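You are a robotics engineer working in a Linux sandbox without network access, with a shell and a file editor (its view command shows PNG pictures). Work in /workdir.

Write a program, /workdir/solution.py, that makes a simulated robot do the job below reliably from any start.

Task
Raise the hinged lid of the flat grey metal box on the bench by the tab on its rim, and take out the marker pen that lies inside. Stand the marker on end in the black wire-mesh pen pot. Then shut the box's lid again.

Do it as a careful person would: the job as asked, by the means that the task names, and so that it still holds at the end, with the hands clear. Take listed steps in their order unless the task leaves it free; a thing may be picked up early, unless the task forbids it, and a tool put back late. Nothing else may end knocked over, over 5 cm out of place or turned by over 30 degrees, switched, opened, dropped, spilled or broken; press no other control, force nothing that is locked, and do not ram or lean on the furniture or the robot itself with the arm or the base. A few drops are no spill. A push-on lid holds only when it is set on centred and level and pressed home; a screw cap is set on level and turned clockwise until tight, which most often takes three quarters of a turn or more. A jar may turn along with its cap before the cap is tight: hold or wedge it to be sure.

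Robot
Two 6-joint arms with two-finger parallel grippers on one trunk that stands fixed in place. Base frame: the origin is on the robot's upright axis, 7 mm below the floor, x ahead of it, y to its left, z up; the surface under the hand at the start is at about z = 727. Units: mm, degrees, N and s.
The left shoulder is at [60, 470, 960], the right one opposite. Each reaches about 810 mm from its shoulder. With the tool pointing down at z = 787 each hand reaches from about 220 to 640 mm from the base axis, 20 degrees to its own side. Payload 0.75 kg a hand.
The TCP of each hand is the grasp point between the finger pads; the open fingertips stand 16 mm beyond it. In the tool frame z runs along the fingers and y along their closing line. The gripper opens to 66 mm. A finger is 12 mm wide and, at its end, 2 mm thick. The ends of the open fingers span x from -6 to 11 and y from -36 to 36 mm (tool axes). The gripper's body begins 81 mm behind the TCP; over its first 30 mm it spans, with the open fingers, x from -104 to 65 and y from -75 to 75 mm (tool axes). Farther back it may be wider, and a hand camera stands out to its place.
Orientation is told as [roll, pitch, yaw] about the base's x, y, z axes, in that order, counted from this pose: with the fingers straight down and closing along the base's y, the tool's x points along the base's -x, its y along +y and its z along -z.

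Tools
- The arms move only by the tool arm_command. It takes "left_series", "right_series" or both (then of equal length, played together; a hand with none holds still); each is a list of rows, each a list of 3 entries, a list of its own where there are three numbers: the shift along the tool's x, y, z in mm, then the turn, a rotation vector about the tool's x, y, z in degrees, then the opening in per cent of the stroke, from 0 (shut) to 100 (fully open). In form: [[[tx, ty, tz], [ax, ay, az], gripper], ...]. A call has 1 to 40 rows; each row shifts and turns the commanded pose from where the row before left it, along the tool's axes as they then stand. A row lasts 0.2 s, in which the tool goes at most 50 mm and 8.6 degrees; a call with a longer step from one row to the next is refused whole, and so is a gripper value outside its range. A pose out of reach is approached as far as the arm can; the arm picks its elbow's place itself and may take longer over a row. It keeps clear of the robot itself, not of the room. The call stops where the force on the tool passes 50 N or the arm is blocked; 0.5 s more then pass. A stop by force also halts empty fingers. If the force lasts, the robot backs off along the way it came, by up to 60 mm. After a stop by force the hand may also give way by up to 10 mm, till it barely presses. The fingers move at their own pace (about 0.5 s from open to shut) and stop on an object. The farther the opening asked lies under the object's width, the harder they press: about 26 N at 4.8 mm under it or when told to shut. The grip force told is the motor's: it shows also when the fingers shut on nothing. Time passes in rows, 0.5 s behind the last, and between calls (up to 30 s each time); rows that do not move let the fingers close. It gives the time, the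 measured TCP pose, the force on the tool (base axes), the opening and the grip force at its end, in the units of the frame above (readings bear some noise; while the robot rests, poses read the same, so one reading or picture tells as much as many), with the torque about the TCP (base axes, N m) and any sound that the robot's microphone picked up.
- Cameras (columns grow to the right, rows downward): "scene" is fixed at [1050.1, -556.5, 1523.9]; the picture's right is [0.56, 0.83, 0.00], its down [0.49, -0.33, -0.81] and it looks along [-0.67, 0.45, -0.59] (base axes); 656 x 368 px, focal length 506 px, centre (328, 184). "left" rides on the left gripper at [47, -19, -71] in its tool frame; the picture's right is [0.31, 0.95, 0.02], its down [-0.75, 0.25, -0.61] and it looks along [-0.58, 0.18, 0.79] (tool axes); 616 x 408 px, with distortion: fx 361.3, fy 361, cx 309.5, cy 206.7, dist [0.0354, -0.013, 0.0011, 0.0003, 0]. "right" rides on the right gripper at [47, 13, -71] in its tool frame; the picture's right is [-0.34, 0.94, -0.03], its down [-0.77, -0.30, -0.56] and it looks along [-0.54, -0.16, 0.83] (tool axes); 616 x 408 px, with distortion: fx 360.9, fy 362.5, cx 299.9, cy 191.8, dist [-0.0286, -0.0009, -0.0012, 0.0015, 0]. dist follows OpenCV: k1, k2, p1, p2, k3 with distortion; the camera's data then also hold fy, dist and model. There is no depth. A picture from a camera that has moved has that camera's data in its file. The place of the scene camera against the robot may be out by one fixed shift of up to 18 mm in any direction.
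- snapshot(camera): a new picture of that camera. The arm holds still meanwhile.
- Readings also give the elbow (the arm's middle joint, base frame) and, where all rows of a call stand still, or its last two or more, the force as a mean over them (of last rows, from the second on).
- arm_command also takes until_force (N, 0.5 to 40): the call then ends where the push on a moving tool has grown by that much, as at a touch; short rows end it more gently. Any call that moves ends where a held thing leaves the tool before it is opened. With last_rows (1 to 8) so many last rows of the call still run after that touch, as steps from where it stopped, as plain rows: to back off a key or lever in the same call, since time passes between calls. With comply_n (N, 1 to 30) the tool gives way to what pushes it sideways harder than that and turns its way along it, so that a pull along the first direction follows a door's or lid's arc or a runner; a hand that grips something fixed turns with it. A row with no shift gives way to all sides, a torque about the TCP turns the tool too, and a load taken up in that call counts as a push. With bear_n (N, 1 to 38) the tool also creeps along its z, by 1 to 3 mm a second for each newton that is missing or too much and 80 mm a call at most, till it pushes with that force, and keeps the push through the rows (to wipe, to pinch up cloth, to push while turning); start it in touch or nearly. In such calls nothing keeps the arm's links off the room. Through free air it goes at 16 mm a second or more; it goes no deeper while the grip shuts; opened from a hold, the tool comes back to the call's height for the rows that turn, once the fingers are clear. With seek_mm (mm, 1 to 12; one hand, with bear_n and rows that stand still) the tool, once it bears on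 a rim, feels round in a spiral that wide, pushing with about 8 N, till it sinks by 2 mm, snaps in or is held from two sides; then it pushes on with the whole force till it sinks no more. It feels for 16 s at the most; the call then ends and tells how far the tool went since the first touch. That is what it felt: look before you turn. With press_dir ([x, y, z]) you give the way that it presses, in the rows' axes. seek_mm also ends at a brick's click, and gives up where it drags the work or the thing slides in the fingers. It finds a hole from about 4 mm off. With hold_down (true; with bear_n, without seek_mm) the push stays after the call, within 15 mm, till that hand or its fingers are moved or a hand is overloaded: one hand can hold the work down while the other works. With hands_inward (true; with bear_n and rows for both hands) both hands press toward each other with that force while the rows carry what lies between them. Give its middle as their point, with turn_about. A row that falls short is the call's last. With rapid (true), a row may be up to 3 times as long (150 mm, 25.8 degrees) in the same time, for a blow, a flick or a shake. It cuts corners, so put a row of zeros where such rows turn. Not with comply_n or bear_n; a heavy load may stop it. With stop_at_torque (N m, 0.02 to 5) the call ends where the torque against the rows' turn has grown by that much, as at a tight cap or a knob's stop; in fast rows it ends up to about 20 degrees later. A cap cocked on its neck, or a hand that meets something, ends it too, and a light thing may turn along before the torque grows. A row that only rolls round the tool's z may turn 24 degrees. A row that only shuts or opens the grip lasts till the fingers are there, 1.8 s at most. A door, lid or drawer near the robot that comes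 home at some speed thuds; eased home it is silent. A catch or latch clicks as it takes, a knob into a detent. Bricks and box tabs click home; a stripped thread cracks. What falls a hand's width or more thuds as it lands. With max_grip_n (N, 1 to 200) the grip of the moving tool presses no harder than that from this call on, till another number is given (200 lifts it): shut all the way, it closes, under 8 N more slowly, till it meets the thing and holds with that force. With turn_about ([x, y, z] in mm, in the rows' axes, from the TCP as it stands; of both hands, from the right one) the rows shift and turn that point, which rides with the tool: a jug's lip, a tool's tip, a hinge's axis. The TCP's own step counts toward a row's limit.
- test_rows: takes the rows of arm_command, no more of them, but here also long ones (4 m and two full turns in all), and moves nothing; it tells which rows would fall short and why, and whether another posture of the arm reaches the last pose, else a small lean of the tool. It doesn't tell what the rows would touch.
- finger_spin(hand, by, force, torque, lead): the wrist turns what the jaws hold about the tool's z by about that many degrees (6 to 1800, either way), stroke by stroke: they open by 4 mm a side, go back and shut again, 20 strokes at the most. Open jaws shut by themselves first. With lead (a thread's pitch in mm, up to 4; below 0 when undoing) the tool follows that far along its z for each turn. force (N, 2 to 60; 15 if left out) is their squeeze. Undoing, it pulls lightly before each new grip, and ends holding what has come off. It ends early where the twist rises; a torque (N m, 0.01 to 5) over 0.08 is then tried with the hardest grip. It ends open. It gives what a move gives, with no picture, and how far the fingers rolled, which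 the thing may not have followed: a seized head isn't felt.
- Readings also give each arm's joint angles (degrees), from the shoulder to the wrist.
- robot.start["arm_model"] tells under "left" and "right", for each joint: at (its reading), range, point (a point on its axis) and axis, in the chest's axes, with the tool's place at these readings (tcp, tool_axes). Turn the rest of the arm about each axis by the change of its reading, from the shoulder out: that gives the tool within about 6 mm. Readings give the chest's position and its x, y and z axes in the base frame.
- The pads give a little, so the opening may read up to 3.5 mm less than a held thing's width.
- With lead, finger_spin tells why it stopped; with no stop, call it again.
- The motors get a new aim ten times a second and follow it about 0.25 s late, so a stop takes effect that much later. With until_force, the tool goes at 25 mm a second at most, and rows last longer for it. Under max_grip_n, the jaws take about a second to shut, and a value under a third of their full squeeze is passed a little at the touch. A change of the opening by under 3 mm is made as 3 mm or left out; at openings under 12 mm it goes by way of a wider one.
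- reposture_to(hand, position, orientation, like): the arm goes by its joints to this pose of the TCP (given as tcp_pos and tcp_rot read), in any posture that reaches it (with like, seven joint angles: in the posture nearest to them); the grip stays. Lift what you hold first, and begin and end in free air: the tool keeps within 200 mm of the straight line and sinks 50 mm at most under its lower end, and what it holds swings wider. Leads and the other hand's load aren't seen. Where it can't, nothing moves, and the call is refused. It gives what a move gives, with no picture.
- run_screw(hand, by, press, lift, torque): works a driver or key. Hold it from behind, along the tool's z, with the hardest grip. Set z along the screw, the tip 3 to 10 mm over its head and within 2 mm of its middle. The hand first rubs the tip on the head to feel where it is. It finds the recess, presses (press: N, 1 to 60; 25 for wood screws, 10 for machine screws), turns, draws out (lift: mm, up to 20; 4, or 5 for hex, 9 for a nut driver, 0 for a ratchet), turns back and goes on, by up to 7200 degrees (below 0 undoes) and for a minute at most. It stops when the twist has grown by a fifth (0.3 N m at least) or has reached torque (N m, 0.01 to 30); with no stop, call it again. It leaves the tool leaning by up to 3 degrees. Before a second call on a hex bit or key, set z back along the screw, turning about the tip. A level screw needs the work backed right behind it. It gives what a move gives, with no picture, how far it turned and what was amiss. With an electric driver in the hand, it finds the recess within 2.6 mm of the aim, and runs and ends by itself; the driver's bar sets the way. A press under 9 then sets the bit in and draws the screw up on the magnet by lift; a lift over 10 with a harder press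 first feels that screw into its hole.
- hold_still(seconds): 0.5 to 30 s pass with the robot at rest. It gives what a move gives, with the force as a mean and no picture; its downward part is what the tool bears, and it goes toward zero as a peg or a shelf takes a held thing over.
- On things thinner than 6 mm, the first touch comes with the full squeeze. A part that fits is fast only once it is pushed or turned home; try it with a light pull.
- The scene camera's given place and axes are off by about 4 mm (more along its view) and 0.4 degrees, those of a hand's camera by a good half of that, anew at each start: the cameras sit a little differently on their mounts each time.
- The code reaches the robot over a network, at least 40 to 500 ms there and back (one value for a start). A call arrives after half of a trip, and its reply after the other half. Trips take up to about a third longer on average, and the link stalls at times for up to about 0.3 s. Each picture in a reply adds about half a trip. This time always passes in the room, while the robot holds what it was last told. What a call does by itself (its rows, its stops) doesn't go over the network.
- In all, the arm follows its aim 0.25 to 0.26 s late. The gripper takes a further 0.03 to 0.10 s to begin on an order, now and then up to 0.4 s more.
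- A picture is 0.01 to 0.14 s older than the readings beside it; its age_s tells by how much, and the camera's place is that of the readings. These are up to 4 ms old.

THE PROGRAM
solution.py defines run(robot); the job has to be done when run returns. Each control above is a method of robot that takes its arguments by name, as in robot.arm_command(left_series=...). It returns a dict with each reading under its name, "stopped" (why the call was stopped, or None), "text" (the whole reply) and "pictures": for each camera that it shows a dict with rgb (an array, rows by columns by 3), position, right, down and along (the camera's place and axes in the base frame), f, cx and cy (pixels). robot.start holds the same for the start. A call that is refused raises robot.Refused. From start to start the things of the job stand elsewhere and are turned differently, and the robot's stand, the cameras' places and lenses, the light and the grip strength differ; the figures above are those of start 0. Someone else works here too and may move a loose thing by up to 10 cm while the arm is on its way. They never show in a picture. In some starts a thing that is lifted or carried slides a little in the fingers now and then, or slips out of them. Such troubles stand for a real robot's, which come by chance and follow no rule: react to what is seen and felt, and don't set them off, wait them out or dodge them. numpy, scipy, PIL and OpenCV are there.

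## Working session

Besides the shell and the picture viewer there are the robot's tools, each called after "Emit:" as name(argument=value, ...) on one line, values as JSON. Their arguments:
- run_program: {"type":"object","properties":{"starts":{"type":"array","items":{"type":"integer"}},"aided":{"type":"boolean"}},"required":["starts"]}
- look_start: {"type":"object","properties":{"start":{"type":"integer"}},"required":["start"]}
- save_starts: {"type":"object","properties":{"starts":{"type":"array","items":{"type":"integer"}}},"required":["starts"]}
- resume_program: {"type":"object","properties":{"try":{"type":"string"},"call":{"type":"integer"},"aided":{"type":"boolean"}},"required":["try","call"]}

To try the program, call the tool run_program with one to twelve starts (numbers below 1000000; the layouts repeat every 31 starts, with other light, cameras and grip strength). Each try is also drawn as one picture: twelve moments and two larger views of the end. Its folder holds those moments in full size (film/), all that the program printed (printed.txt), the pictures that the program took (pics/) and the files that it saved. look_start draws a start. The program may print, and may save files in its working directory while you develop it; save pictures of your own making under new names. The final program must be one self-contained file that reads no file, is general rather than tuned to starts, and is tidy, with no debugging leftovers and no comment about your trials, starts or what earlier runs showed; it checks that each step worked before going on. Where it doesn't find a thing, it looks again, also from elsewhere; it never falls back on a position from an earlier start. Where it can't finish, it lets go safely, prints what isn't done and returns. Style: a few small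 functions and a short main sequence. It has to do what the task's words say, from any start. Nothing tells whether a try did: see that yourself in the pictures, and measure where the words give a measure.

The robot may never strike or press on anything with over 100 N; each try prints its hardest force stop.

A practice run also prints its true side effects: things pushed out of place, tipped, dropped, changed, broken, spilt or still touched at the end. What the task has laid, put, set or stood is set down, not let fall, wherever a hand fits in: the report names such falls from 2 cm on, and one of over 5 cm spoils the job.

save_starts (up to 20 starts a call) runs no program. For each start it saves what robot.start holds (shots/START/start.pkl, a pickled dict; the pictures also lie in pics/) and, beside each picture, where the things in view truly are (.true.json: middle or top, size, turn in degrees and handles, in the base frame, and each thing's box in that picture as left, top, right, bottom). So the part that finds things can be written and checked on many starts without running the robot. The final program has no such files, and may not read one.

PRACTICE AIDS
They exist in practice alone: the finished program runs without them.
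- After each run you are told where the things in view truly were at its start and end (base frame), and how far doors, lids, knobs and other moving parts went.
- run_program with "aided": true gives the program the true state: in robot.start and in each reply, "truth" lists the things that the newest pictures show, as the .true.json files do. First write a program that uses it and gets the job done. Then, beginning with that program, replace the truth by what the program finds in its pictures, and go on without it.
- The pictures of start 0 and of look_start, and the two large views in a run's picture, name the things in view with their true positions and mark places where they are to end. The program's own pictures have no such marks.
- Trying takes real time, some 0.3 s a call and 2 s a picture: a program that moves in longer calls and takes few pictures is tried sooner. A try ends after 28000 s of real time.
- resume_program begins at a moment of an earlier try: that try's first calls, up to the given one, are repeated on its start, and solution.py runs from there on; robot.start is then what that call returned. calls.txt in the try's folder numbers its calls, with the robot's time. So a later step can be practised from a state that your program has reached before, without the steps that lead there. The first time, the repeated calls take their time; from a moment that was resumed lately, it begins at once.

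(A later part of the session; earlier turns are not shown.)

```bash
cd /workdir && ls && wc -l src/*.py dev/*.py dev/*.sh && cat src/a_geom.py src/b_shapes.py src/c_vision.py
```

```text
dev
pics
runs
shots
solution.py
src
start0
view
   102 src/a_geom.py
    62 src/b_shapes.py
   167 src/c_vision.py
   187 src/d_arm.py
    98 src/e_find.py
    95 src/f_lid.py
   166 src/g_marker.py
    47 src/h_main.py
    31 dev/base0.py
     5 dev/ed.py
    48 dev/exp1.py
    67 dev/exp2.py
    13 dev/fits.py
   105 dev/kin.py
    14 dev/lay.py
    18 dev/mont.py
    13 dev/pics.py
    21 dev/replay.py
   593 dev/sol007.py
   983 dev/sol011.py
    12 dev/summ.py
     9 dev/t1.py
    17 dev/t10.py
    18 dev/t11.py
    18 dev/t12.py
    25 dev/t13.py
    30 dev/t14.py
    13 dev/t15.py
    12 dev/t16.py
     9 dev/t17.py
     7 dev/t18.py
    23 dev/t2.py
    24 dev/t3.py
    18 dev/t4.py
    37 dev/t5.py
    26 dev/t6.py
    25 dev/t7.py
    37 dev/t8.py
    15 dev/t9.py
    18 dev/util.py
    77 dev/vis0.py
    75 dev/wrap.py
    14 dev/z.py
    19 dev/brief.sh
     1 dev/build.sh
     2 dev/show.sh
  3416 total
"""Take the marker out of the lidded box, stand it in the pen pot and shut the box."""
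from collections import namedtuple
from copy import deepcopy
from functools import reduce
from itertools import product

import cv2
import numpy as np
from numpy.linalg import inv, norm
from scipy.linalg import block_diag
from scipy.optimize import least_squares

# Nominal sizes in mm. The box's axes: x toward the hinge, y along it, z up from the bench.
BODY = (-84, -125, 0), (84, 125, 53)
HOLLOW = (-82, -123, 0), (82, 123, 999)
LID = (-84, -125, 53.3), (84, 125, 79)
TAB = (-97.6, -34.5, 53.4), (-84, 34.5, 59.7)
HINGE = (86, 0, 53.3)
LID_OPEN = 105
POT_RADIUS, POT_HEIGHT = 40, 98
FLOOR = 4
MARKER_RADIUS, MARKER_LENGTH = 9, 135
TRUNK = (-200, -620, 772), (175, 620, 835)
PADS = np.array([2., 0., 11.])
UP = np.array([0., 0., 1.])

Fit = namedtuple('Fit', 'score evidence mean cov')
Marker = namedtuple('Marker', 'score middle axis')
Plan = namedtuple('Plan', 'cost angles')


class Failed(Exception):
    """A step could not be done."""


# ---------------------------------------------------------------- geometry

def pose(shift=(0, 0, 0), turn=(0, 0, 0), about=(0, 0, 0)):
    """Transform that turns (rotation vector, degrees) about a point and then shifts."""
    T = np.eye(4)
    T[:3, :3] = cv2.Rodrigues(np.radians(np.array(turn, float)))[0]
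    T[:3, 3] = np.add(shift, about) - T[:3, :3] @ about
    return T


def frame(origin, z, y):
    """Pose with the given z axis, and its y axis as near to y as can be."""
    T, x = pose(origin), unit(np.cross(y, z))
    T[:3, :3] = np.c_[x, np.cross(unit(z), x), unit(z)]
    return T


def turn_of(T):
    return np.degrees(cv2.Rodrigues(T[:3, :3])[0].ravel())


def change(A, B):
    """Shift and turn (base axes) that lead from one pose to another."""
    return np.r_[B[:3, 3] - A[:3, 3], turn_of(B[:3, :3] @ A[:3, :3].T)]


def apply(T, points):
    return np.asarray(points, float) @ T[:3, :3].T + T[:3, 3]


def unit(v):
    return np.asarray(v, float) / norm(v, axis=-1, keepdims=True)


def outline(corners, spacing):
    """Edge samples along a polyline; each is a point and a second one just beyond it."""
    samples, corners = [], np.array(corners, float)
    for a, b in zip(corners, corners[1:]):
        n = max(1, round(norm(b - a) / spacing))
        samples += [a + np.outer([t, t + 0.01], b - a) / n for t in np.arange(n) + 0.5]
    return np.array(samples)


def rim(block, level, spacing):
    """Edge samples round the bottom (level 0) or top (level 1) of a block."""
    (x0, y0, _), (x1, y1, _) = block
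    z = block[level][2]
    return outline([(x0, y0, z), (x1, y0, z), (x1, y1, z), (x0, y1, z), (x0, y0, z)], spacing)


def ring(radius, height):
    return outline([(radius * np.cos(a), radius * np.sin(a), height) for a in np.linspace(0, 2 * np.pi, 40)], 9)


def distance(points, block):
    """Signed distance of points from a block."""
    d = np.maximum(block[0] - points, points - block[1])
    return norm(np.maximum(d, 0), axis=-1) + np.minimum(d.max(-1), 0)


def hidden(points, eye, block):
    """Which points a block hides from the eye, or shows only at a grazing angle."""
    way = unit(eye - points) + 1e-9
    a, b = (np.subtract(block[0], 1) - points) / way, (np.add(block[1], 1) - points) / way
    return np.maximum(np.minimum(a, b).max(-1), 8) < np.maximum(a, b).min(-1)


# ---------------------------------------------------------------- shapes of the things

def box_pose(s):
    x, y, yaw = s['box']
    return pose((x, y, s['bench'][0]), (0, 0, yaw)) @ np.diag([*s['box size']] * 3 + [1])


def lid_pose(s, angle=None):
    return box_pose(s) @ pose(turn=(0, s['lid'][0] if angle is None else angle, 0), about=HINGE)


def box_blocks(s):
    return [(box_pose(s), BODY), (lid_pose(s), LID), (lid_pose(s), TAB)]


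def free_room(s):
    """A function that tells how far points are from the bench, the trunk, the box and the pot's wall."""
    body, lid, bench = inv(box_pose(s)), inv(lid_pose(s)), s['bench'][0]

    def room(points):
        height = points[:, 2] - bench
        wall = np.hypot(norm(points[:, :2] - s['pot'], axis=1) - POT_RADIUS + 1, np.maximum(height - POT_HEIGHT, 0))
        tray = np.maximum(distance(apply(body, points), BODY), -distance(apply(body, points), HOLLOW))
        return np.min([height, wall - 2, tray, distance(apply(lid, points), LID), distance(points, TRUNK)], axis=0)

    return room


LID_EDGES = np.concatenate([rim(LID, 1, 9), rim(LID, 0, 14), rim(TAB, 1, 6)])
BODY_EDGES = rim(BODY, 1, 9)
POT_EDGES = np.concatenate([ring(POT_RADIUS, POT_HEIGHT - 2), ring(POT_RADIUS - 4, POT_HEIGHT - 2),
                            ring(POT_RADIUS - 1, 2)])


def is_open(s):
    return s['lid'][0] > LID_OPEN / 2


def box_edges(s):
    return np.concatenate([apply(lid_pose(s), LID_EDGES)] + [apply(box_pose(s), BODY_EDGES)] * int(is_open(s)))


def pot_edges(s):
    return POT_EDGES + np.r_[s['pot'], s['bench']]


def finger(sign, width, length, margin=0):
    """Corners of a finger in tool axes: four at its tip, and four so far behind it."""
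    return np.array([[(x, sign * (width / 2 + y), 16 - back)
                      for x in (-3 - 0.35 * back - margin, 7 + 0.19 * back + margin)
                      for y in (0.11 * back - margin, 1.7 + 0.48 * back + margin)]
                     for back in (-margin, length)])


def finger_edges(width):
    edges = []
    for sign in (-1, 1):
        tip, root = finger(sign, width, 36)
        edges += [outline([root[0], tip[0], tip[2], root[2]], 3), outline([tip[3], root[3]], 3)]
    return np.concatenate(edges)


# ---------------------------------------------------------------- seeing

class View:
    """A picture with its lens, its edges by direction, and its camera's pose for a given state."""
    DIRECTIONS = 12

    def __init__(self, picture, camera):
        self.camera, self.rgb = camera, picture['rgb']
        self.focal = np.array([picture['f'], picture.get('fy', picture['f'])])
        self.centre = np.array([picture['cx'], picture['cy']])
        self.lens = picture.get('dist', np.zeros(5))
        self.free = np.pad(np.ones(np.subtract(self.rgb.shape[:2], 6), np.uint8), 3)
        self.tone = cv2.GaussianBlur(np.log(self.rgb.astype(np.float32) + 25), (0, 0), 0.9)
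        gx, gy = cv2.Sobel(self.tone, -1, 1, 0) / 8, cv2.Sobel(self.tone, -1, 0, 1) / 8
        self.slopes = np.dstack([(gx * gx).mean(2), (gx * gy).mean(2), (gy * gy).mean(2)])
        xx, xy, yy = cv2.split(cv2.GaussianBlur(self.slopes, (0, 0), 0.8))
        level = cv2.GaussianBlur(np.sqrt(xx + yy), (0, 0), 5) + 0.004
        self.edges = [(((yy - xx) * np.cos(a) - 2 * xy * np.sin(a) - 0.6 * (xx + yy)) / (1.6 * level ** 2))
                      .clip(0, 1).astype(np.float32)
                      for a in np.arange(self.DIRECTIONS) * 2 * np.pi / self.DIRECTIONS]
        self.spread = {}

    def project(self, points):
        """Pixels of points given in the camera's axes."""
        xy = points[..., :2] / np.maximum(points[..., 2:], 1)
        r2 = np.minimum((xy ** 2).sum(-1, keepdims=True), 2)
        k1, k2, p1, p2, _ = self.lens
        bent = xy * (1 + k1 * r2 + k2 * r2 ** 2 + 2 * xy.clip(-2, 2) @ [[p2], [p1]]) + r2 * [p2, p1]
        return bent * self.focal + self.centre

    def cover(self, points):
        """Leave out what a convex body (camera's axes) covers."""
        cv2.fillConvexPoly(self.free, cv2.convexHull(self.project(points).astype(np.int32)), 0)

    def index(self, pixels):
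        x, y = np.moveaxis(np.rint(pixels.clip(0, np.subtract(self.free.shape[::-1], 1))).astype(int), -1, 0)
        return y, x

    def support(self, samples, reach, unseen=0.3):
        """For each edge sample, how well (0 to 1) an edge of its direction shows within reach pixels."""
        if reach not in self.spread:
            disc = cv2.getStructuringElement(cv2.MORPH_ELLIPSE, (2 * reach + 1,) * 2)
            self.spread[reach] = np.array([cv2.GaussianBlur(cv2.dilate(e * self.free, disc), (0, 0), 0.6 * reach)
                                           for e in self.edges])
        pixels = self.project(samples)
        way = pixels[..., 1, :] - pixels[..., 0, :]
        kind = np.rint(np.arctan2(way[..., 1], way[..., 0]) * self.DIRECTIONS / np.pi).astype(int)
        y, x = self.index(pixels[..., 0, :])
        return np.where(self.free[y, x], self.spread[reach][kind % self.DIRECTIONS, y, x], unseen)

    def nearest_edges(self, samples, reach):
        """The edge pixel across each sample, and the edge's normal weighted by its trustworthiness."""
        pixels, each = self.project(samples), np.arange(len(samples))
        normal = unit(pixels[:, 1] - pixels[:, 0] + 1e-9) @ [[0, 1], [-1, 0]]
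        steps = np.arange(-reach, reach + 0.1, 0.25)
        line = (pixels[:, :1].clip(-99, 9999) + steps[:, None] * normal[:, None]).astype(np.float32)
        xx, xy, yy = cv2.split(cv2.remap(self.slopes, line, None, cv2.INTER_CUBIC))
        nx, ny = normal.T[:, :, None]
        strength = np.sqrt(np.maximum(5 * (xx * nx * nx + 2 * xy * nx * ny + yy * ny * ny) - 4 * (xx + yy), 0))
        best = (strength * np.exp(-0.7 * (steps / reach) ** 2)).argmax(1)
        usable = self.free[self.index(line)].all(1) & (np.abs(steps[best]) < reach)
        blur = 1 + 0.5 * self.focal[0] / np.maximum(samples[:, 0, 2], 30)
        return line[each, best], normal * (usable * np.minimum(strength[each, best] / 0.03, 1) / blur)[:, None]


class World:
    """Gaussian belief about the things and about the errors of the arms and cameras."""

    def __init__(self):
        self.slots, self.mean, self.cov = {}, np.zeros(0), np.zeros((0, 0))
        self.random = np.random.default_rng(0)

    def assume(self, name, mean, spread):
        """Set some values anew, independent of all that is known."""
        if name not in self.slots:
            self.slots[name] = slice(len(self.mean), len(self.mean) + len(spread))
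            self.mean, self.cov = np.r_[self.mean, spread], block_diag(self.cov, np.diag(spread))
        slot = self.slots[name]
        self.mean[slot], self.cov[slot], self.cov[:, slot] = mean, 0, 0
        self.loosen(name, spread)

    def loosen(self, name, spread):
        self.cov[self.slots[name], self.slots[name]] += np.diag(np.square(spread))

    def state(self, values=None):
        return {name: (self.mean if values is None else values)[slot].copy() for name, slot in self.slots.items()}

    def fit(self, view, shape, occluders=box_blocks, tries=4000, fewest=25):
        """Match a shape's edges to a view: the belief that would follow, and the share of edges found."""
        self.assume('wobble', 0, [0.5] * 3 + [0.1] * 3)
        root = np.linalg.cholesky(self.cov + 1e-10 * np.eye(len(self.mean)))

        def seen(z):
            s = self.state(self.mean + root @ z)
            return apply(inv(view.camera(s)), shape(s))

        def linearise(z):
            s = self.state(self.mean + root @ z)
            points, eye = shape(s)[:, 0], view.camera(s)[:3, 3]
            shown = np.ones(len(points), bool)
            for T, block in occluders(s):
                shown &= ~hidden(apply(inv(T), points), apply(inv(T), eye), block)
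            samples, shown[0] = seen(z), True
            return samples[shown], np.array([seen(z + e / 100) - samples for e in np.eye(len(z))])[:, shown] * 100

        fits = []
        for z in self.search(view, *linearise(np.zeros(len(root))), tries):
            for reach in (6, 3, 2):
                samples, slope = linearise(z)
                z, samples, information = self.refine(view, samples, slope, z, reach)
            found = np.where(samples[:, 0, 2] < 120, view.support(samples, 3, np.nan), view.support(samples, 1, np.nan))
            score = np.nansum(found) / max(np.isfinite(found).sum(), fewest) - 0.004 * z @ z
            evidence = np.nansum(found - 0.3) - z @ z / 2
            fits.append(Fit(score, evidence, self.mean + root @ z, root @ inv(information) @ root.T))
        return max(fits, key=lambda fit: fit.score)

    def search(self, view, samples, slope, tries):
        """Coarse to fine random search over the belief; gives the few best deviations from it."""
        thin = len(samples) // 120 + 1
        samples, slope = samples[::thin], slope[:, ::thin]
        moves = view.project(samples[:, 0] + slope[:, :, 0] / 100) - view.project(samples[:, 0])
        moves = moves.clip(-2, 2).reshape(len(slope), -1) * 100 / np.sqrt(len(samples))
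        modes, size, _ = np.linalg.svd(moves, full_matrices=False)
        modes, size = modes[:, :8], size[:8] + 1e-6
        slope = np.tensordot(modes.T, slope, 1)

        def rate(z, reach):
            return view.support(samples + np.tensordot(z, slope, 1), reach).mean(-1) - 0.004 * (z ** 2).sum(-1)

        z = self.random.normal(size=(tries, len(size))) * np.minimum(size / 4, 1.2)
        for reach, keep in ((10, 80), (5, 40), (3, 16), (1, 6)):
            z = z[np.argsort(-rate(z, reach))[:keep]]
            for _ in range(6):
                near = z[:, None] + self.random.normal(size=(keep, 16, len(size))) * np.minimum(reach / size, 1) / 2
                near[:, 0] = z
                z = near[np.arange(keep), rate(near, reach).argmax(1)]
        return z[np.argsort(-rate(z, 1))[:3]] @ modes.T

    @staticmethod
    def refine(view, samples, slope, z, reach):
        """Draw the samples onto the nearest edges by robust least squares."""
        edge, normal = view.nearest_edges(samples, reach)
        for _ in range(4):
            pixels = view.project(samples[:, 0])
            miss = ((pixels - edge) * normal).sum(-1)
            J = ((view.project(samples[:, 0] + slope[:, :, 0] / 100) - pixels) * normal).sum(-1) * 100
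            weighted = J / (1 + (2 * miss) ** 2)
            information = weighted @ J.T + np.eye(len(z))
            step = -np.linalg.solve(information, weighted @ miss + z)
            z, samples = z + step, samples + np.tensordot(step, slope, 1)
        return z, samples, information

    def accept(self, fit, least=0.5):
        if fit.score >= least:
            self.mean, self.cov = fit.mean, fit.cov
        return fit.score >= least


def camera_pose(picture):
    return frame(picture['position'], picture['along'], picture['down'])


def scene_view(reply):
    picture = reply['pictures']['scene']
    return View(picture, lambda s: camera_pose(picture) @ pose(*s['scene camera'].reshape(2, 3)))
```

```bash
cd /workdir && cat src/d_arm.py src/e_find.py
```

```text
# ---------------------------------------------------------------- moving

class Arm:
    """One arm. Poses and angles are true ones: the joint errors in the belief are allowed for."""
    JOINTS = [0, 1, 3, 4, 5, 6]
    HOME = np.array([15., -20, 95, 0, 90, 15])
    STROKE = 66
    BALLS = [*product((-10, 10), (-62, -31, 0, 31, 62), [-92], [24]), (-82, 0, -122, 40), (-40, 0, -122, 26),
             (0, 0, -125, 40), (0, 0, -165, 45), (0, 0, -200, 50)]

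    def __init__(self, robot, world, side):
        self.robot, self.world, self.side = robot, world, side
        model = robot.start['arm_model'][side]
        self.zero, limits, axes, points = (np.array(model[key])[self.JOINTS]
                                           for key in ('at', 'range', 'axis', 'point'))
        self.limits = limits.T + np.outer([1, -1], [7, 7, 15, 7, 7, 7])
        self.twists = np.zeros((6, 4, 4))
        self.twists[:, :3, :3] = np.cross(np.eye(3), unit(axes)[:, None])
        self.twists[:, :3, 3] = np.cross(points + robot.start['chest position'], unit(axes))
        self.rest = frame(robot.start[side + '_tcp_pos'], model['tool_axes'][2], model['tool_axes'][1])
        self.mount = inv(self.rest) @ camera_pose(robot.start['pictures'][side])
        self.body = np.array([*self.BALLS, (*apply(self.mount, (0, 0, -8)), 18)])
        self.command, self.opening = self.rest, self.STROKE
        self.note(robot.start)
        world.assume(side + ' joints', 0, [1, 1, 1, 2, 2, 2.5])
        world.assume(side + ' sag', 0, [0, 0.4, 0.5, 0.6, 0.6, 0])
        world.assume(side + ' camera', 0, [2, 2, 4] + [0.3] * 3)

    def note(self, reply):
        """Keep the readings; the tool's position is told more finely than the joint angles, and sharpens them."""
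        q = np.array(reply[self.side + '_joint angles'])[self.JOINTS]
        J, miss = self.jacobian(q)[:3], reply[self.side + '_tcp_pos'] - self.forward(q)[:3, 3]
        self.joints = q + J.T @ np.linalg.solve(J @ J.T + np.eye(3), miss)
        self.width = reply[self.side + '_grip_width']

    def forward(self, q):
        a = np.radians(q - self.zero)[:, None, None]
        return reduce(np.matmul, np.eye(4) + np.sin(a) * self.twists
                      + (1 - np.cos(a)) * self.twists @ self.twists) @ self.rest

    def jacobian(self, q):
        """Shift and turn of the tool for a degree of each joint."""
        T = self.forward(q)
        return np.array([change(T, self.forward(q + e / 10)) for e in np.eye(6)]).T * 10

    def error(self, q, s):
        """By how much the links stand off the motors' angles."""
        return s[self.side + ' joints'] - s[self.side + ' sag'] * self.jacobian(q)[2] / 9

    def angles(self):
        return self.joints + self.error(self.joints, self.world.state())

    def tool(self):
        return self.forward(self.angles())

    def clearance(self, s, opening=None, load=()):
        """A function of the tool's pose: the room that each part of the hand has to spare."""
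        balls = [*self.body, *load]
        for sign, back in product((-1, 1), (0, 15, 30, 50, 70)):
            balls += [(*corner, 1 + 0.08 * back) for corner in finger(sign, opening or self.opening or self.width, back)[1]]
        balls, room = np.array(balls), free_room(s)
        return lambda T: room(apply(T, balls[:, :3])) - balls[:, 3]

    def lowest(self, T):
        """Height of the lowest part of the hand's body at a pose."""
        return (apply(T, self.body[:, :3])[:, 2] - self.body[:, 3]).min()

    def plan(self, wish, seeds, s=None, opening=None):
        """Joint angles near a seed that bring the terms of wish(tool pose) to zero and keep the hand clear."""
        spare = self.clearance(s or self.world.state(), opening)

        def terms(q, seed):
            T = self.forward(q)
            return np.r_[wish(T), 0.5 * np.minimum(spare(T), 0), 0.02 * (q - seed)]

        results = [least_squares(terms, np.clip(seed, *self.limits), bounds=self.limits, args=[seed],
                                 ftol=1e-4, max_nfev=60) for seed in seeds]
        best = min(results, key=lambda result: result.cost)
        return Plan(best.cost, best.x)

    def travel(self, goal, pace=40, load=()):
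        """Go to some joint angles through free air, raising the shoulder on the way as far as it takes."""
        spare, start = self.clearance(self.world.state(), load=load), self.angles()
        share = np.linspace(0, 1, 25)[:, None]
        arch = np.minimum(1, 4 * np.minimum(share, 1 - share))
        paths = [(start + share * (goal - start) + arch * [0, -lift, 0, 0, 0, 0]).clip(*self.limits)
                 for lift in (0, 8, 16, 24, 32)]
        ends = min(spare(self.forward(q)).min() for q in (start, goal))
        self.drive(max(paths, key=lambda path: min(25, ends, *(spare(self.forward(q)).min() for q in path)))[6::6], pace)

    def reach(self, T, seed):
        return self.plan(lambda now: 3 * change(now, T), [seed]).angles

    def slide(self, T, pace=20, within=np.inf):
        """Go straight to a pose, and correct until the tool is within so many mm of it."""
        for _ in range(3):
            path = [self.angles()]
            for step in between(self.tool(), T):
                path.append(self.reach(step, path[-1]))
            self.drive(path[1:], pace)
            if norm(change(self.tool(), T)[:3]) < within:
                return

    def drive(self, path, pace):
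        """Go through joint angles at pace mm a row, leading each joint by its play against friction."""
        s, q, rows = self.world.state(), self.joints, []
        J = self.jacobian(q)
        lead = np.linalg.solve(J.T @ J + 0.01 * np.eye(6), J.T @ change(self.forward(q), self.command))
        lead = lead.clip(*(play(q) + np.outer([-1, 1], [0.2, 0.8, 0.5, 0.3, 0.3, 0.3])))
        for goal in path:
            goal = goal - self.error(goal, s)
            speeds = np.array([self.jacobian(p) @ (goal - q) for p in (q, goal)]).reshape(2, 2, 3)
            count = int(max(np.abs(goal - q).max() / 6, (norm(speeds, axis=2) / [pace, 6]).max())) + 1
            for step in [(goal - q) / count] * count:
                q = q + step
                lead = (lead + 4 * step).clip(np.minimum(play(q)[0], lead), np.maximum(play(q)[1], lead))
                rows += self.rows_to(self.forward(q + lead))
        self.send(rows + self.rows_to(self.command))

    def rows_to(self, T):
        step, self.command = inv(self.command) @ T, T
        shift, turn = step[:3, 3], turn_of(step)
        n = int(max(norm(shift) / 49, norm(turn) / 8.4)) + 1
        return [[apply(pose(turn=-turn * k / n), shift / n).tolist(), (turn / n).tolist(),
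                 100 * self.opening / self.STROKE] for k in range(n)]

    def send(self, rows, **options):
        """Play rows. A thing that leaves the fingers merely ends them; any other stop is a failure."""
        for first in range(0, len(rows), 40):
            reply = self.robot.arm_command(**{self.side + '_series': rows[first:first + 40]}, **options)
            self.note(reply)
            if reply['stopped'] or 'out of reach' in reply['text']:
                self.command = self.forward(self.joints)
                if 'left the tool' in reply['text']:
                    return
                raise Failed(reply['stopped'] or 'a pose was out of reach')

    def grip(self, opening, **options):
        self.opening = opening
        self.send(self.rows_to(self.command) * 3, **options)

    def view(self):
        """What the hand's camera shows now, less the fingers."""
        q = self.joints

        def mount(s):
            return self.mount @ pose(*s[self.side + ' camera'].reshape(2, 3))

        def tool(s):
            return self.forward(q + self.error(q, s)) @ pose(*s['wobble'].reshape(2, 3))

        view = View(self.robot.snapshot(camera=self.side)['pictures'][self.side], lambda s: tool(s) @ mount(s))
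        for sign in (-1, 1):
            view.cover(apply(inv(mount(self.world.state())), finger(sign, self.width, 60, 1).reshape(-1, 3)))
        return view

    def look(self, target, offset):
        """Aim the hand's camera at a target from about that offset, and take a picture."""
        def wish(T):
            camera = T @ self.mount
            return np.r_[60 * (unit(apply(inv(camera), target)) - (0, -0.1, 1)),
                         0.05 * (camera[:3, 3] - target - offset)]

        self.travel(self.plan(wish, [self.HOME]).angles)
        return self.view()

    def calibrate_camera(self):
        """Find where the camera sits from the look of the open fingers."""
        edges = finger_edges(self.width)
        view = View(self.robot.start['pictures'][self.side],
                    lambda s: self.mount @ pose(*s[self.side + ' camera'].reshape(2, 3)))
        self.world.accept(self.world.fit(view, lambda s: edges, lambda s: []), 0.4)


def play(q):
    """How far each joint's command has to lead it, backward and forward, to overcome friction and weight."""
    return np.array([[-0.15, -0.95 - 1.6 * np.sin(np.radians(q[1])), -0.6, -0.3, -0.35, -0.25],
                     [0.15, 0.7, 0.45, 0.2, 0.25, 0.25]])


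def between(A, B):
    """Poses along the straight way from A to B."""
    shift, turn = change(A, B).reshape(2, 3)
    n = int(max(norm(shift) / 15, norm(turn) / 5)) + 1
    return [pose(shift * k / n, turn * k / n, A[:3, 3]) @ A for k in range(1, n + 1)]


# ---------------------------------------------------------------- finding the things

def refit(world, view, name, shape, leap, **options):
    """Fit a thing where it was or, if that fits clearly better, where someone may have moved it."""
    fits = []
    for share in (0.015, 1):
        trial = deepcopy(world)
        trial.loosen(name, np.multiply(leap, share))
        fits.append(trial.fit(view, shape, **options))
    return fits[int(fits[1].score > fits[0].score + 0.15)]


def find_box(world, view):
    """Update the box and whether its lid is open or shut; tells whether the view shows it."""
    fits = []
    for angle in (0, LID_OPEN):
        trial = deepcopy(world)
        trial.assume('lid', angle, [0.2])
        fits.append(refit(trial, view, 'box', box_edges, (55, 55, 12), tries=15000, fewest=60))
    return world.accept(max(fits, key=lambda fit: fit.evidence), 0.48)


def find_pot(world, view):
    return world.accept(refit(world, view, 'pot', pot_edges, (60, 60), fewest=100), 0.42)


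# Pairs of patches on one side of the marker, the first brighter than the second.
# A patch is a few spots, each so many mm from the middle toward the cap, and so many mm across.
MARKER_SPOTS = np.array(
    [[[(s + k, 6) for k in range(0, 20, 4)], [(s + k, 11.5) for k in range(0, 20, 4)]] for s in (-56, -30, -4)]
    + [[[(s + k, 13) for k in range(0, 20, 4)], [(s + k, 6) for k in range(0, 20, 4)]] for s in (24, 46)]
    + [[[(bright, t) for t in range(1, 6)], [(dark, t) for t in range(1, 6)]]
       for bright, dark in ((13, 22), (-56, -65), (72, 63))])


def find_marker(world, view, place, span, tries=30000):
    """Search for the marker's white barrel and dark cap. place turns numbers within span into middles and axes."""
    camera, grey = inv(view.camera(world.state())), cv2.GaussianBlur(view.tone.min(2), (0, 0), 1)

    def rate(numbers, spots=MARKER_SPOTS):
        middle, axis = place(*numbers.T)
        middle, axis = apply(camera, middle), axis @ camera[:3, :3].T
        across = np.cross(unit(middle), axis)
        y, x = view.index(view.project(middle + np.tensordot([spots, spots * (1, -1)], [axis, unit(across)], 1)))
        tone, seen = grey[y, x].mean(3), view.free[y, x].all((2, 3))
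        edges = (np.tanh(2.5 * (tone[:, :, 0] - tone[:, :, 1])) * seen).min(0).mean(0)
        contrast = tone[:, :3, 0].mean((0, 1)) - tone[:, 3:5, 1].mean((0, 1))
        return edges * np.clip(contrast / 0.8, 0, 1) * np.minimum(2 * norm(across, axis=1), 1) ** 2

    numbers = world.random.uniform(-1, 1, (tries, len(span))) * span
    coarse = [rate(part, MARKER_SPOTS[:, :, 2:3]) for part in np.array_split(numbers, 40)]
    numbers = numbers[np.argsort(-np.concatenate(coarse))[:60]]
    for step in np.geomspace(4, 0.4, 12):
        near = numbers[:, None] + world.random.normal(0, step, (60, 30, len(span)))
        near[:, 0] = numbers
        near = near.clip(np.negative(span), span)
        numbers = near[np.arange(60), rate(near.reshape(-1, len(span))).reshape(60, -1).argmax(1)]
    scores = rate(numbers)
    return Marker(scores.max(), *(vectors[scores.argmax()] for vectors in place(*numbers.T)))


def lying_marker(world, view, near, span):
    """The likeliest marker that lies on the bench or in the box, within span mm of a place."""
    s = world.state()

    def place(x, y, yaw):
        middle = np.c_[near[0] + x, near[1] + y, 0 * x + s['bench'] + MARKER_RADIUS]
        middle[:, 2] += FLOOR * (distance(apply(inv(box_pose(s)), middle), BODY) < 0)
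        return middle, np.c_[np.cos(np.radians(yaw)), np.sin(np.radians(yaw)), 0 * yaw]

    return find_marker(world, view, place, (span, span, 190), 4000 + 5 * span ** 2)


def held_marker(arm, view, grasp):
    """The marker in the hand, where it may have slid along its length or swivelled between the pads."""
    T = arm.tool()
    pads, axis, along = apply(T, PADS), T[:3, :3] @ grasp.axis, (grasp.middle - PADS) @ grasp.axis
    sideways = unit(np.cross(axis, pads - view.camera(arm.world.state())[:3, 3]))

    def place(slide, swivel, error):
        axes = np.outer(np.cos(np.radians(swivel)), axis) + np.outer(np.sin(np.radians(swivel)), np.cross(T[:3, 1], axis))
        return pads + np.outer(error, sideways) + (along + slide)[:, None] * axes, axes

    return find_marker(arm.world, view, place, (30, 35, 8), 10000)


def standing_marker(world, view):
    """The likeliest marker that stands on the pot's floor."""
    s = world.state()

    def place(x0, y0, x1, y1, end):
        up = unit(np.c_[x1 - x0, y1 - y0, 0 * end + POT_HEIGHT - FLOOR])
        foot = np.c_[x0, y0, 0 * end] + np.r_[s['pot'], s['bench'] + FLOOR + 2]
        return foot + up * MARKER_LENGTH / 2, up * np.sign(end)[:, None]

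    return find_marker(world, view, place, (30,) * 5)
```

```bash
cd /workdir && cat src/f_lid.py src/g_marker.py src/h_main.py dev/wrap.py
```

```text
# ---------------------------------------------------------------- the lid

SIDEWAYS = np.array([[57., 40, 124, -5, -55, 80], [68, 35, 120, 40, -30, 45]])
TAB_INSET, TAB_SLACK, WALL_GAP = 15, 5.5, 6


def at_tab(s, tilt):
    """Wish for the fingertips above and below the tab, coming from its left, with about this tilt (a sine)."""
    lid, corner = inv(lid_pose(s)), apply(lid_pose(s), (TAB[0][0] / 2 + TAB[1][0] / 2, TAB[1][1], TAB[0][2]))

    def wish(T):
        half, (_, y, z) = cage_opening(s, T) / 2, unit((lid @ T)[:3, :3].T)
        tip = apply(lid @ T, (-3, half, 16)) - TAB[1]
        return [5 * (tip[0] + WALL_GAP), 2 * (tip[1] + TAB_INSET), 3 * (apply(inv(T), corner)[1] - half + TAB_SLACK),
                60 * y[0], 15 * min(z[0] - 0.62, 0), 6 * (y[1] - tilt)]

    return wish


def tilt_at_tab(s, T):
    return np.clip(unit(lid_pose(s)[:3, 1]) @ T[:3, 1], 0, 0.8)


def cage_opening(s, T):
    """Opening that leaves the tab its slack between the fingers, so that it can swivel there."""
    tilt = np.arcsin(tilt_at_tab(s, T))
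    return (TAB[1][2] - TAB[0][2] + 2 * TAB_SLACK + TAB_INSET * np.tan(tilt)) / np.cos(tilt)


def lid_arc(arm):
    """Joint angles and openings that keep the tab between the fingers, from the lid's present end to its other."""
    s, seeds, tilt, arc = arm.world.state(), SIDEWAYS, 0, []
    way = -1 if is_open(s) else 1
    for s['lid'][0] in np.linspace(0, LID_OPEN, 16):
        q = arm.plan(at_tab(s, tilt), seeds, s, 35).angles
        seeds, tilt = [q], 0.75 * tilt_at_tab(s, arm.forward(q))
        arc.append((q, cage_opening(s, arm.forward(q))))
    return arc[::way]


def off_tab(s, T, out, up=0):
    return pose(up * UP - out * unit(lid_pose(s)[:3, 0])) @ T


def take_tab(arm):
    """Close in on the tab, looking on the way, and put the fingers round it."""
    world = arm.world
    q, opening = lid_arc(arm)[0]
    arm.opening = min(opening + 20, 50)
    arm.travel(arm.reach(off_tab(world.state(), arm.forward(q), 20, 30 if is_open(world.state()) else 70), q))
    for out, pace in ((16, 20), (0, 5)):
        if not world.accept(world.fit(arm.view(), box_edges), 0.45):
            raise Failed('the tab is not where it was')
        arm.slide(off_tab(world.state(), arm.forward(lid_arc(arm)[0][0]), out), pace, within=3 + out / 4)


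def swing_lid(arm):
    """Lead the lid by its tab to its other end, ease it home and let go."""
    arc = lid_arc(arm)
    for step, ((_, before), (q, opening)) in enumerate(zip(arc, arc[1:] + arc[-1:])):
        arm.opening = max(before, opening)
        arm.drive([q], 10 if step < len(arc) - 2 else 3)
    arm.world.assume('lid', 0 if is_open(arm.world.state()) else LID_OPEN, [0.2])
    arm.world.loosen('box', (2, 2, 0.5))
    arm.grip(arm.opening + 10)
    arm.slide(off_tab(arm.world.state(), arm.tool(), 18), 8)
    arm.slide(off_tab(arm.world.state(), arm.tool(), 3, 30 if is_open(arm.world.state()) else 70))


def look_at_box(arm, offset):
    """Find the box with the hand's camera, from elsewhere and with the scene camera's help if need be."""
    for shift in ((0, 0, 0), (0, 0, 60), (0, 130, 60), (0, -130, 60)):
        s = arm.world.state()
        target = apply(box_pose(s), (40, 0, 100) if is_open(s) else (-20, 0, 79))
        if find_box(arm.world, arm.look(target + shift, offset)):
            return
        find_box(arm.world, scene_view(arm.robot.snapshot(camera='scene')))
    raise Failed('the box was not found')


def set_lid(arm, opened):
    """Open or shut the lid, and see that it stays so."""
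    look_at_box(arm, (-130, 110, 320))
    if is_open(arm.world.state()) != opened:
        if opened:
            look_at_box(arm, (-150, 130, 200))
        take_tab(arm)
        swing_lid(arm)
        arm.opening = arm.STROKE
        look_at_box(arm, (-170, 130, 280))
    if is_open(arm.world.state()) != opened:
        raise Failed('the lid did not come along')
    arm.travel(arm.HOME)


# ---------------------------------------------------------------- the marker

PICK_OPENING, GRASP_OFFSET, CLUTTER_HEIGHT = 44, 40, 70
DOWNWARD = np.array([[50., 35, 85, 0, 50, roll] for roll in (-140, 0, 140)])
LEVEL = np.array([[40., 20, 140, 0, -45, 0], [15, 30, 130, -80, -65, 20], [15, 30, 130, -80, -55, -150],
                  [50, 25, 130, 70, -60, -30]])


def in_tool(T, marker):
    return marker._replace(middle=apply(inv(T), marker.middle), axis=marker.axis @ T[:3, :3])


def foot_of(grasp):
    """The held marker's far end, and the direction toward it (tool axes)."""
    way = grasp.axis * np.sign((grasp.middle - PADS) @ grasp.axis)
    return grasp.middle + way * MARKER_LENGTH / 2, way


def at_marker(marker, grasp):
    """Wish for the hand round the lying marker, so that it is held as in grasp."""
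    def wish(T):
        miss = apply(T, PADS) - marker.middle - marker.axis * ((PADS - grasp.middle) @ grasp.axis)
        return np.r_[3 * miss, 60 * (T[:3, :3] @ grasp.axis - marker.axis), 10 * T[2, 1], 30 * max(T[2, 2] + 0.6, 0)]

    return wish


def in_pot(arm, grasp):
    """Wish for the held marker nearly upright, with its foot just over the middle of the pot's floor."""
    s, (foot, way) = arm.world.state(), foot_of(grasp)

    def wish(T):
        lean = T[:3, :3] @ way + UP
        return np.r_[3 * (apply(T, foot) - np.r_[s['pot'], s['bench'] + FLOOR + 3] - 25 * lean), 12 * lean,
                     100 * max(norm(lean) - 0.2, 0), 0.5 * min(arm.lowest(T) - s['bench'][0] - CLUTTER_HEIGHT, 0)]

    return wish


def choose_grasp(arm, marker):
    """The grasp (the marker in tool axes) that suits both picking up and standing, and the angles for picking."""
    options = []
    for slant in np.radians([50, 60, 70, 80, 90, -50, -60, -70]):
        way = np.array([np.sin(slant), 0, np.cos(slant)])
        grasps = [Marker(1, PADS + GRASP_OFFSET * way, end * way) for end in (1, -1)]
        stand = arm.plan(in_pot(arm, grasps[0]), LEVEL, opening=30)
        for grasp in grasps:
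            pick = arm.plan(at_marker(marker, grasp), DOWNWARD, opening=PICK_OPENING)
            options.append((pick.cost + stand.cost, grasp, pick.angles))
    cost, grasp, q = min(options, key=lambda option: option[0])
    if cost > 150:
        raise Failed('the marker lies out of reach')
    return grasp, q


def look_at_pot(arm, offset, height=50):
    """Find the pot with the hand's camera, from elsewhere and with the scene camera's help if need be."""
    for shift in ((0, 0, 0), (0, 0, 50), (0, 120, 50), (0, -120, 50), (100, 0, 50)):
        s = arm.world.state()
        view = arm.look(np.r_[s['pot'], s['bench'] + height] + shift, offset)
        if find_pot(arm.world, view):
            return view
        find_pot(arm.world, scene_view(arm.robot.snapshot(camera='scene')))
    raise Failed('the pen pot was not found')


def seek_marker(arm):
    """Find the marker where it lies: in the box or, if it fell, on the bench round the pot."""
    s = arm.world.state()
    for place in (s['box'][:2], s['pot'] + (60, 90), s['pot'] + (-70, 90), s['pot'] + (0, -110), s['box'][:2] - (120, 0)):
        view = arm.look(np.r_[place, s['bench']], (-50, -100, 320))
        find_box(arm.world, view)
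        marker = lying_marker(arm.world, view, place, 170)
        if marker.score > 0.45:
            return marker
    raise Failed('the marker was not found')


def holds_marker(arm):
    return arm.opening == 0 and 12 < arm.width < 25


def check_hold(arm):
    if not holds_marker(arm):
        raise Failed('the marker is not in the fingers')


def lower(arm, T):
    """Come down on a pose from just above it, without sideways corrections once the hand may touch."""
    arm.slide(pose(14 * UP) @ T, 15, within=3.5)
    arm.slide(T, 4, within=7)


def pick_marker(arm, marker):
    """Grasp the marker after a closer look and lift it; gives the grasp and the pose where it was taken."""
    world = arm.world
    grasp, q = choose_grasp(arm, marker)
    arm.travel(arm.reach(pose(110 * UP) @ arm.forward(q), q))
    pot = world.state()['pot']
    find_pot(world, scene_view(arm.robot.snapshot(camera='scene')))
    view = arm.view()
    world.accept(world.fit(view, box_edges))
    closer = lying_marker(world, view, marker.middle, 30)
    if closer.score < 0.3 or closer.axis @ marker.axis < 0.95 or norm(world.state()['pot'] - pot) > 15:
        raise Failed('the marker or the pot has moved')
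    T = arm.forward(arm.plan(at_marker(closer, grasp), [q], opening=PICK_OPENING).angles)
    arm.opening = PICK_OPENING
    lower(arm, T)
    arm.grip(0)
    check_hold(arm)
    grasp = in_tool(arm.tool(), closer)
    arm.slide(pose(120 * UP) @ T, 15)
    world.loosen('box', (2, 2, 0.5))
    check_hold(arm)
    return grasp, T


def line_up(arm, watcher, grasp):
    """Hold the marker upright over the pot, as the other hand's camera sees both; gives the pose to set it down."""
    seeds, seen = LEVEL, None
    for _ in range(5):
        seeds = [arm.plan(in_pot(arm, seen or grasp), seeds, opening=30).angles]
        above = pose((POT_HEIGHT + 20) * UP) @ arm.forward(seeds[0])
        if seen and norm(change(arm.tool(), above)) < 25:
            arm.slide(above, 10, within=5)
            return arm.forward(seeds[0])
        arm.travel(arm.reach(above, seeds[0]), 25, [(*(grasp.middle + k * grasp.axis), 15) for k in range(-60, 61, 30)])
        check_hold(arm)
        held = held_marker(arm, look_at_pot(watcher, (-140, 250, 230), 110), grasp)
        seen = in_tool(arm.tool(), held) if held.score > 0.3 else grasp
    raise Failed('the marker could not be lined up with the pot')


def let_go(arm):
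    """Open the fingers and back out of where the hand is."""
    arm.grip(max(arm.opening, 32))
    arm.slide(arm.tool() @ pose((0, 0, -35)), 8)
    arm.slide(pose(90 * UP) @ arm.tool())


def marker_in_pot(arm):
    arm.opening = arm.STROKE
    return any(standing_marker(arm.world, look_at_pot(arm, offset, 70)).score > 0.38
               for offset in ((-50, -200, 190), (110, -170, 190)))


def move_marker(arm, watcher):
    """Get the marker from wherever it lies into the pot; if that fails on the way, lay it back."""
    if not marker_in_pot(arm):
        grasp, taken = pick_marker(arm, seek_marker(arm))
        try:
            lower(arm, line_up(arm, watcher, grasp))
        except Failed:
            if holds_marker(arm):
                watcher.travel(watcher.HOME)
                arm.slide(pose(100 * UP) @ arm.tool())
                arm.travel(arm.plan(lambda T: change(T, pose(120 * UP) @ taken), DOWNWARD).angles, 25)
                lower(arm, taken)
            raise
        let_go(arm)
        watcher.travel(watcher.HOME)
        if not marker_in_pot(arm):
            raise Failed('the marker is not in the pot')
    arm.travel(arm.HOME)


# ---------------------------------------------------------------- the job

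def survey(robot):
    """The two arms, with a first belief about the bench, the box and the pot from the pictures at the start."""
    world = World()
    world.assume('wobble', 0, [1] * 6)
    world.assume('scene camera', 0, [10] * 3 + [0.5] * 3)
    world.assume('bench', 722, [12])
    world.assume('box', (410, 0, 0), [60, 120, 10])
    world.assume('box size', 1, [0.06])
    world.assume('lid', 0, [0.2])
    world.assume('pot', (330, -220), [60, 120])
    arms = Arm(robot, world, 'left'), Arm(robot, world, 'right')
    for arm in arms:
        arm.calibrate_camera()
        arm.travel(arm.HOME)
    view = scene_view(robot.snapshot(camera='scene'))
    find_box(world, view)
    find_pot(world, view)
    return arms


def withdraw(arm):
    """Let go, back out of where the hand is, and go home."""
    let_go(arm)
    arm.travel(arm.HOME)


def run(robot):
    left, right = survey(robot)
    steps = {'open the box': lambda: set_lid(left, opened=True),
             'stand the marker in the pot': lambda: move_marker(right, watcher=left),
             'shut the box': lambda: set_lid(left, opened=False)}
    for name, step in steps.items():
        for _ in range(3):
            try:
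                step()
                break
            except Failed as trouble:
                print(f'trying to {name}: {trouble}')
                withdraw(left)
                withdraw(right)
        else:
            print('not done:', name)
            return




# ---- development recorder
import pickle as _pickle, time as _time, traceback as _tb, os as _os
np.set_printoptions(suppress=True, linewidth=250, precision=1)
_OUT = _os.environ.get('DEVOUT', '.')
def dbg(*a):
    with open(_OUT + '/dbg.txt', 'a') as f: print(*a, file=f)
class _Rec:
    def __init__(s, robot): s._r = robot; s.start = robot.start; s.Refused = robot.Refused; s.log = [('start', {}, robot.start)]
    def __getattr__(s, name):
        def call(**kw):
            r = getattr(s._r, name)(**kw); s.log.append((name, kw, r)); n = len(s.log) - 1
            note = [x for x in r['text'].split('\n') if not x.startswith(('left_', 'right_', 'chest', 'time_s', 'taken')) and 'allow a turn' not in x]
            if name == 'arm_command':
                side = 'left' if 'left_series' in kw else 'right'
                dbg(n, r['time_s'], side, len(kw[side + '_series']), 'p', r[side + '_tcp_pos'], 'q', np.delete(r[side + '_joint angles'], 2).round().astype(int).tolist(), 'F', np.round(r[side + '_ft_force']).astype(int).tolist(), 'w', r[side + '_grip_width'], r[side + '_finger_force'], *(['NOTE', note, r['stopped']] if note or r['stopped'] else []))
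            elif note: dbg(n, name, note)
            if name == 'snapshot':
                for t in r.get('truth', []):
                    v = {'marker pen': lambda: (t['centre'], t.get('yaw'), t.get('tilt'), t.get('size')), 'cash box lid': lambda: (t['now'], t['pivot']), 'pen pot': lambda: t.get('centre')}.get(t['name'], lambda: None)()
                    if v and _SEEN.get(t['name']) != v: dbg('   T', t['name'], v); _SEEN[t['name']] = v
            return r
        return call
_run, _fit = run, World.fit
_SEEN = {}; _REC = [None]; _N = [0]
def _draw(view, pts, label):
    _N[0] += 1; im = np.ascontiguousarray((255 * (view.rgb[:, :, ::-1] / 255.) ** .75).astype(np.uint8))
    for p, q in pts:
        if np.isfinite(q) and np.abs(p).max() < 5000: cv2.circle(im, tuple(int(v) for v in p.round()), 1, (0, int(255 * q), int(255 * (1 - q))), -1)
    cv2.putText(im, label, (5, im.shape[0] - 8), 0, .7, (0, 255, 255), 2); cv2.imwrite(_OUT + '/fit%03d.jpg' % _N[0], im)
_FITS = []
def _fit2(self, view, shape, occluders=box_blocks, *a, **k):
    fit = _fit(self, view, shape, occluders, *a, **k); _FITS.append((fit, view, shape, occluders)); return fit
_accept = World.accept
def _accept2(self, fit, least=0.5):
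    _, view, shape, occluders = [f for f in _FITS if f[0] is fit][0]; s = self.state(fit.mean); n = len(_REC[0].log) - 1; name = shape.__name__.split('_')[0]
    E = shape(s); eye = view.camera(s)[:3, 3]; shown = np.ones(len(E), bool)
    for T, block in occluders(s): shown &= ~hidden(apply(inv(T), E[:, 0]), apply(inv(T), eye), block)
    E = apply(inv(view.camera(s)), E[shown]); _draw(view, zip(view.project(E[:, 0]), view.support(E, 1, np.nan)), '%d %s %.2f' % (n, name, fit.score))
    dbg(n, 'FIT', _N[0], name, '%.2f' % fit.score, 'ok' if fit.score >= least else 'REJ', *(['(' + ' '.join('%.2f/%.0f' % f[0][:2] for f in _FITS) + ')'] if len(_FITS) > 1 else []), *[f'{s[k].round(3 if "size" in k else 1).tolist()}' for k in s if k.split()[0] in name.replace('box', 'box lid bench')])
    _FITS.clear(); return _accept(self, fit, least)
World.fit, World.accept = _fit2, _accept2
_find_marker = find_marker
def find_marker(world, view, place, span, tries=30000):
    m = _find_marker(world, view, place, span, tries); C = inv(view.camera(world.state())); c, a = apply(C, m.middle), C[:3, :3] @ m.axis; t = unit(np.cross(c, a)); n = len(_REC[0].log) - 1
    kind = place.__qualname__.split('_')[0]
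    _draw(view, [(view.project(c + p[0] * a + k * p[1] * t), 1 - j) for pair in MARKER_SPOTS for j, pp in enumerate(pair) for p in pp[::2] for k in (1, -1)], '%d %s %.2f' % (n, kind, m.score))
    dbg(n, 'MARK', _N[0], kind, '%.2f' % m.score, m.middle.round(1).tolist(), m.axis.round(2).tolist()); return m
_swing = swing_lid
def swing_lid(arm):
    out = []; drive = arm.drive
    def d(*a):
        drive(*a); s = arm.world.state(); p = (apply(inv(box_pose(s)) @ arm.tool(), (-3, arm.width / 2, 16)) - HINGE) * s['box size']
        out.append('%.0f' % (np.hypot(p[0], p[2]) - 170 * s['box size'][0]))
    arm.drive = d
    try: _swing(arm)
    finally: del arm.drive; dbg('SWING', *out)
_let_go = let_go
def let_go(arm):
    if arm.opening == 0 and 'truth' in arm.robot.start: arm.robot.snapshot(camera='left')
    _let_go(arm)
_choose = choose_grasp
def choose_grasp(*a):
    r = _choose(*a); dbg('GRASP', r[0].middle, r[0].axis.round(2).tolist(), r[1]); return r
_print = print
def print(*a, **k):
    if 'file' not in k: dbg('PRINT', *a)
    _print(*a, **k)
def run(robot):
    rec = _REC[0] = _Rec(robot)
    try: _run(rec)
    except Exception: dbg(_tb.format_exc()); print(_tb.format_exc()[-400:])
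    finally:
        if _OUT == '.': _pickle.dump(rec.log, open('log.pkl', 'wb'))
```

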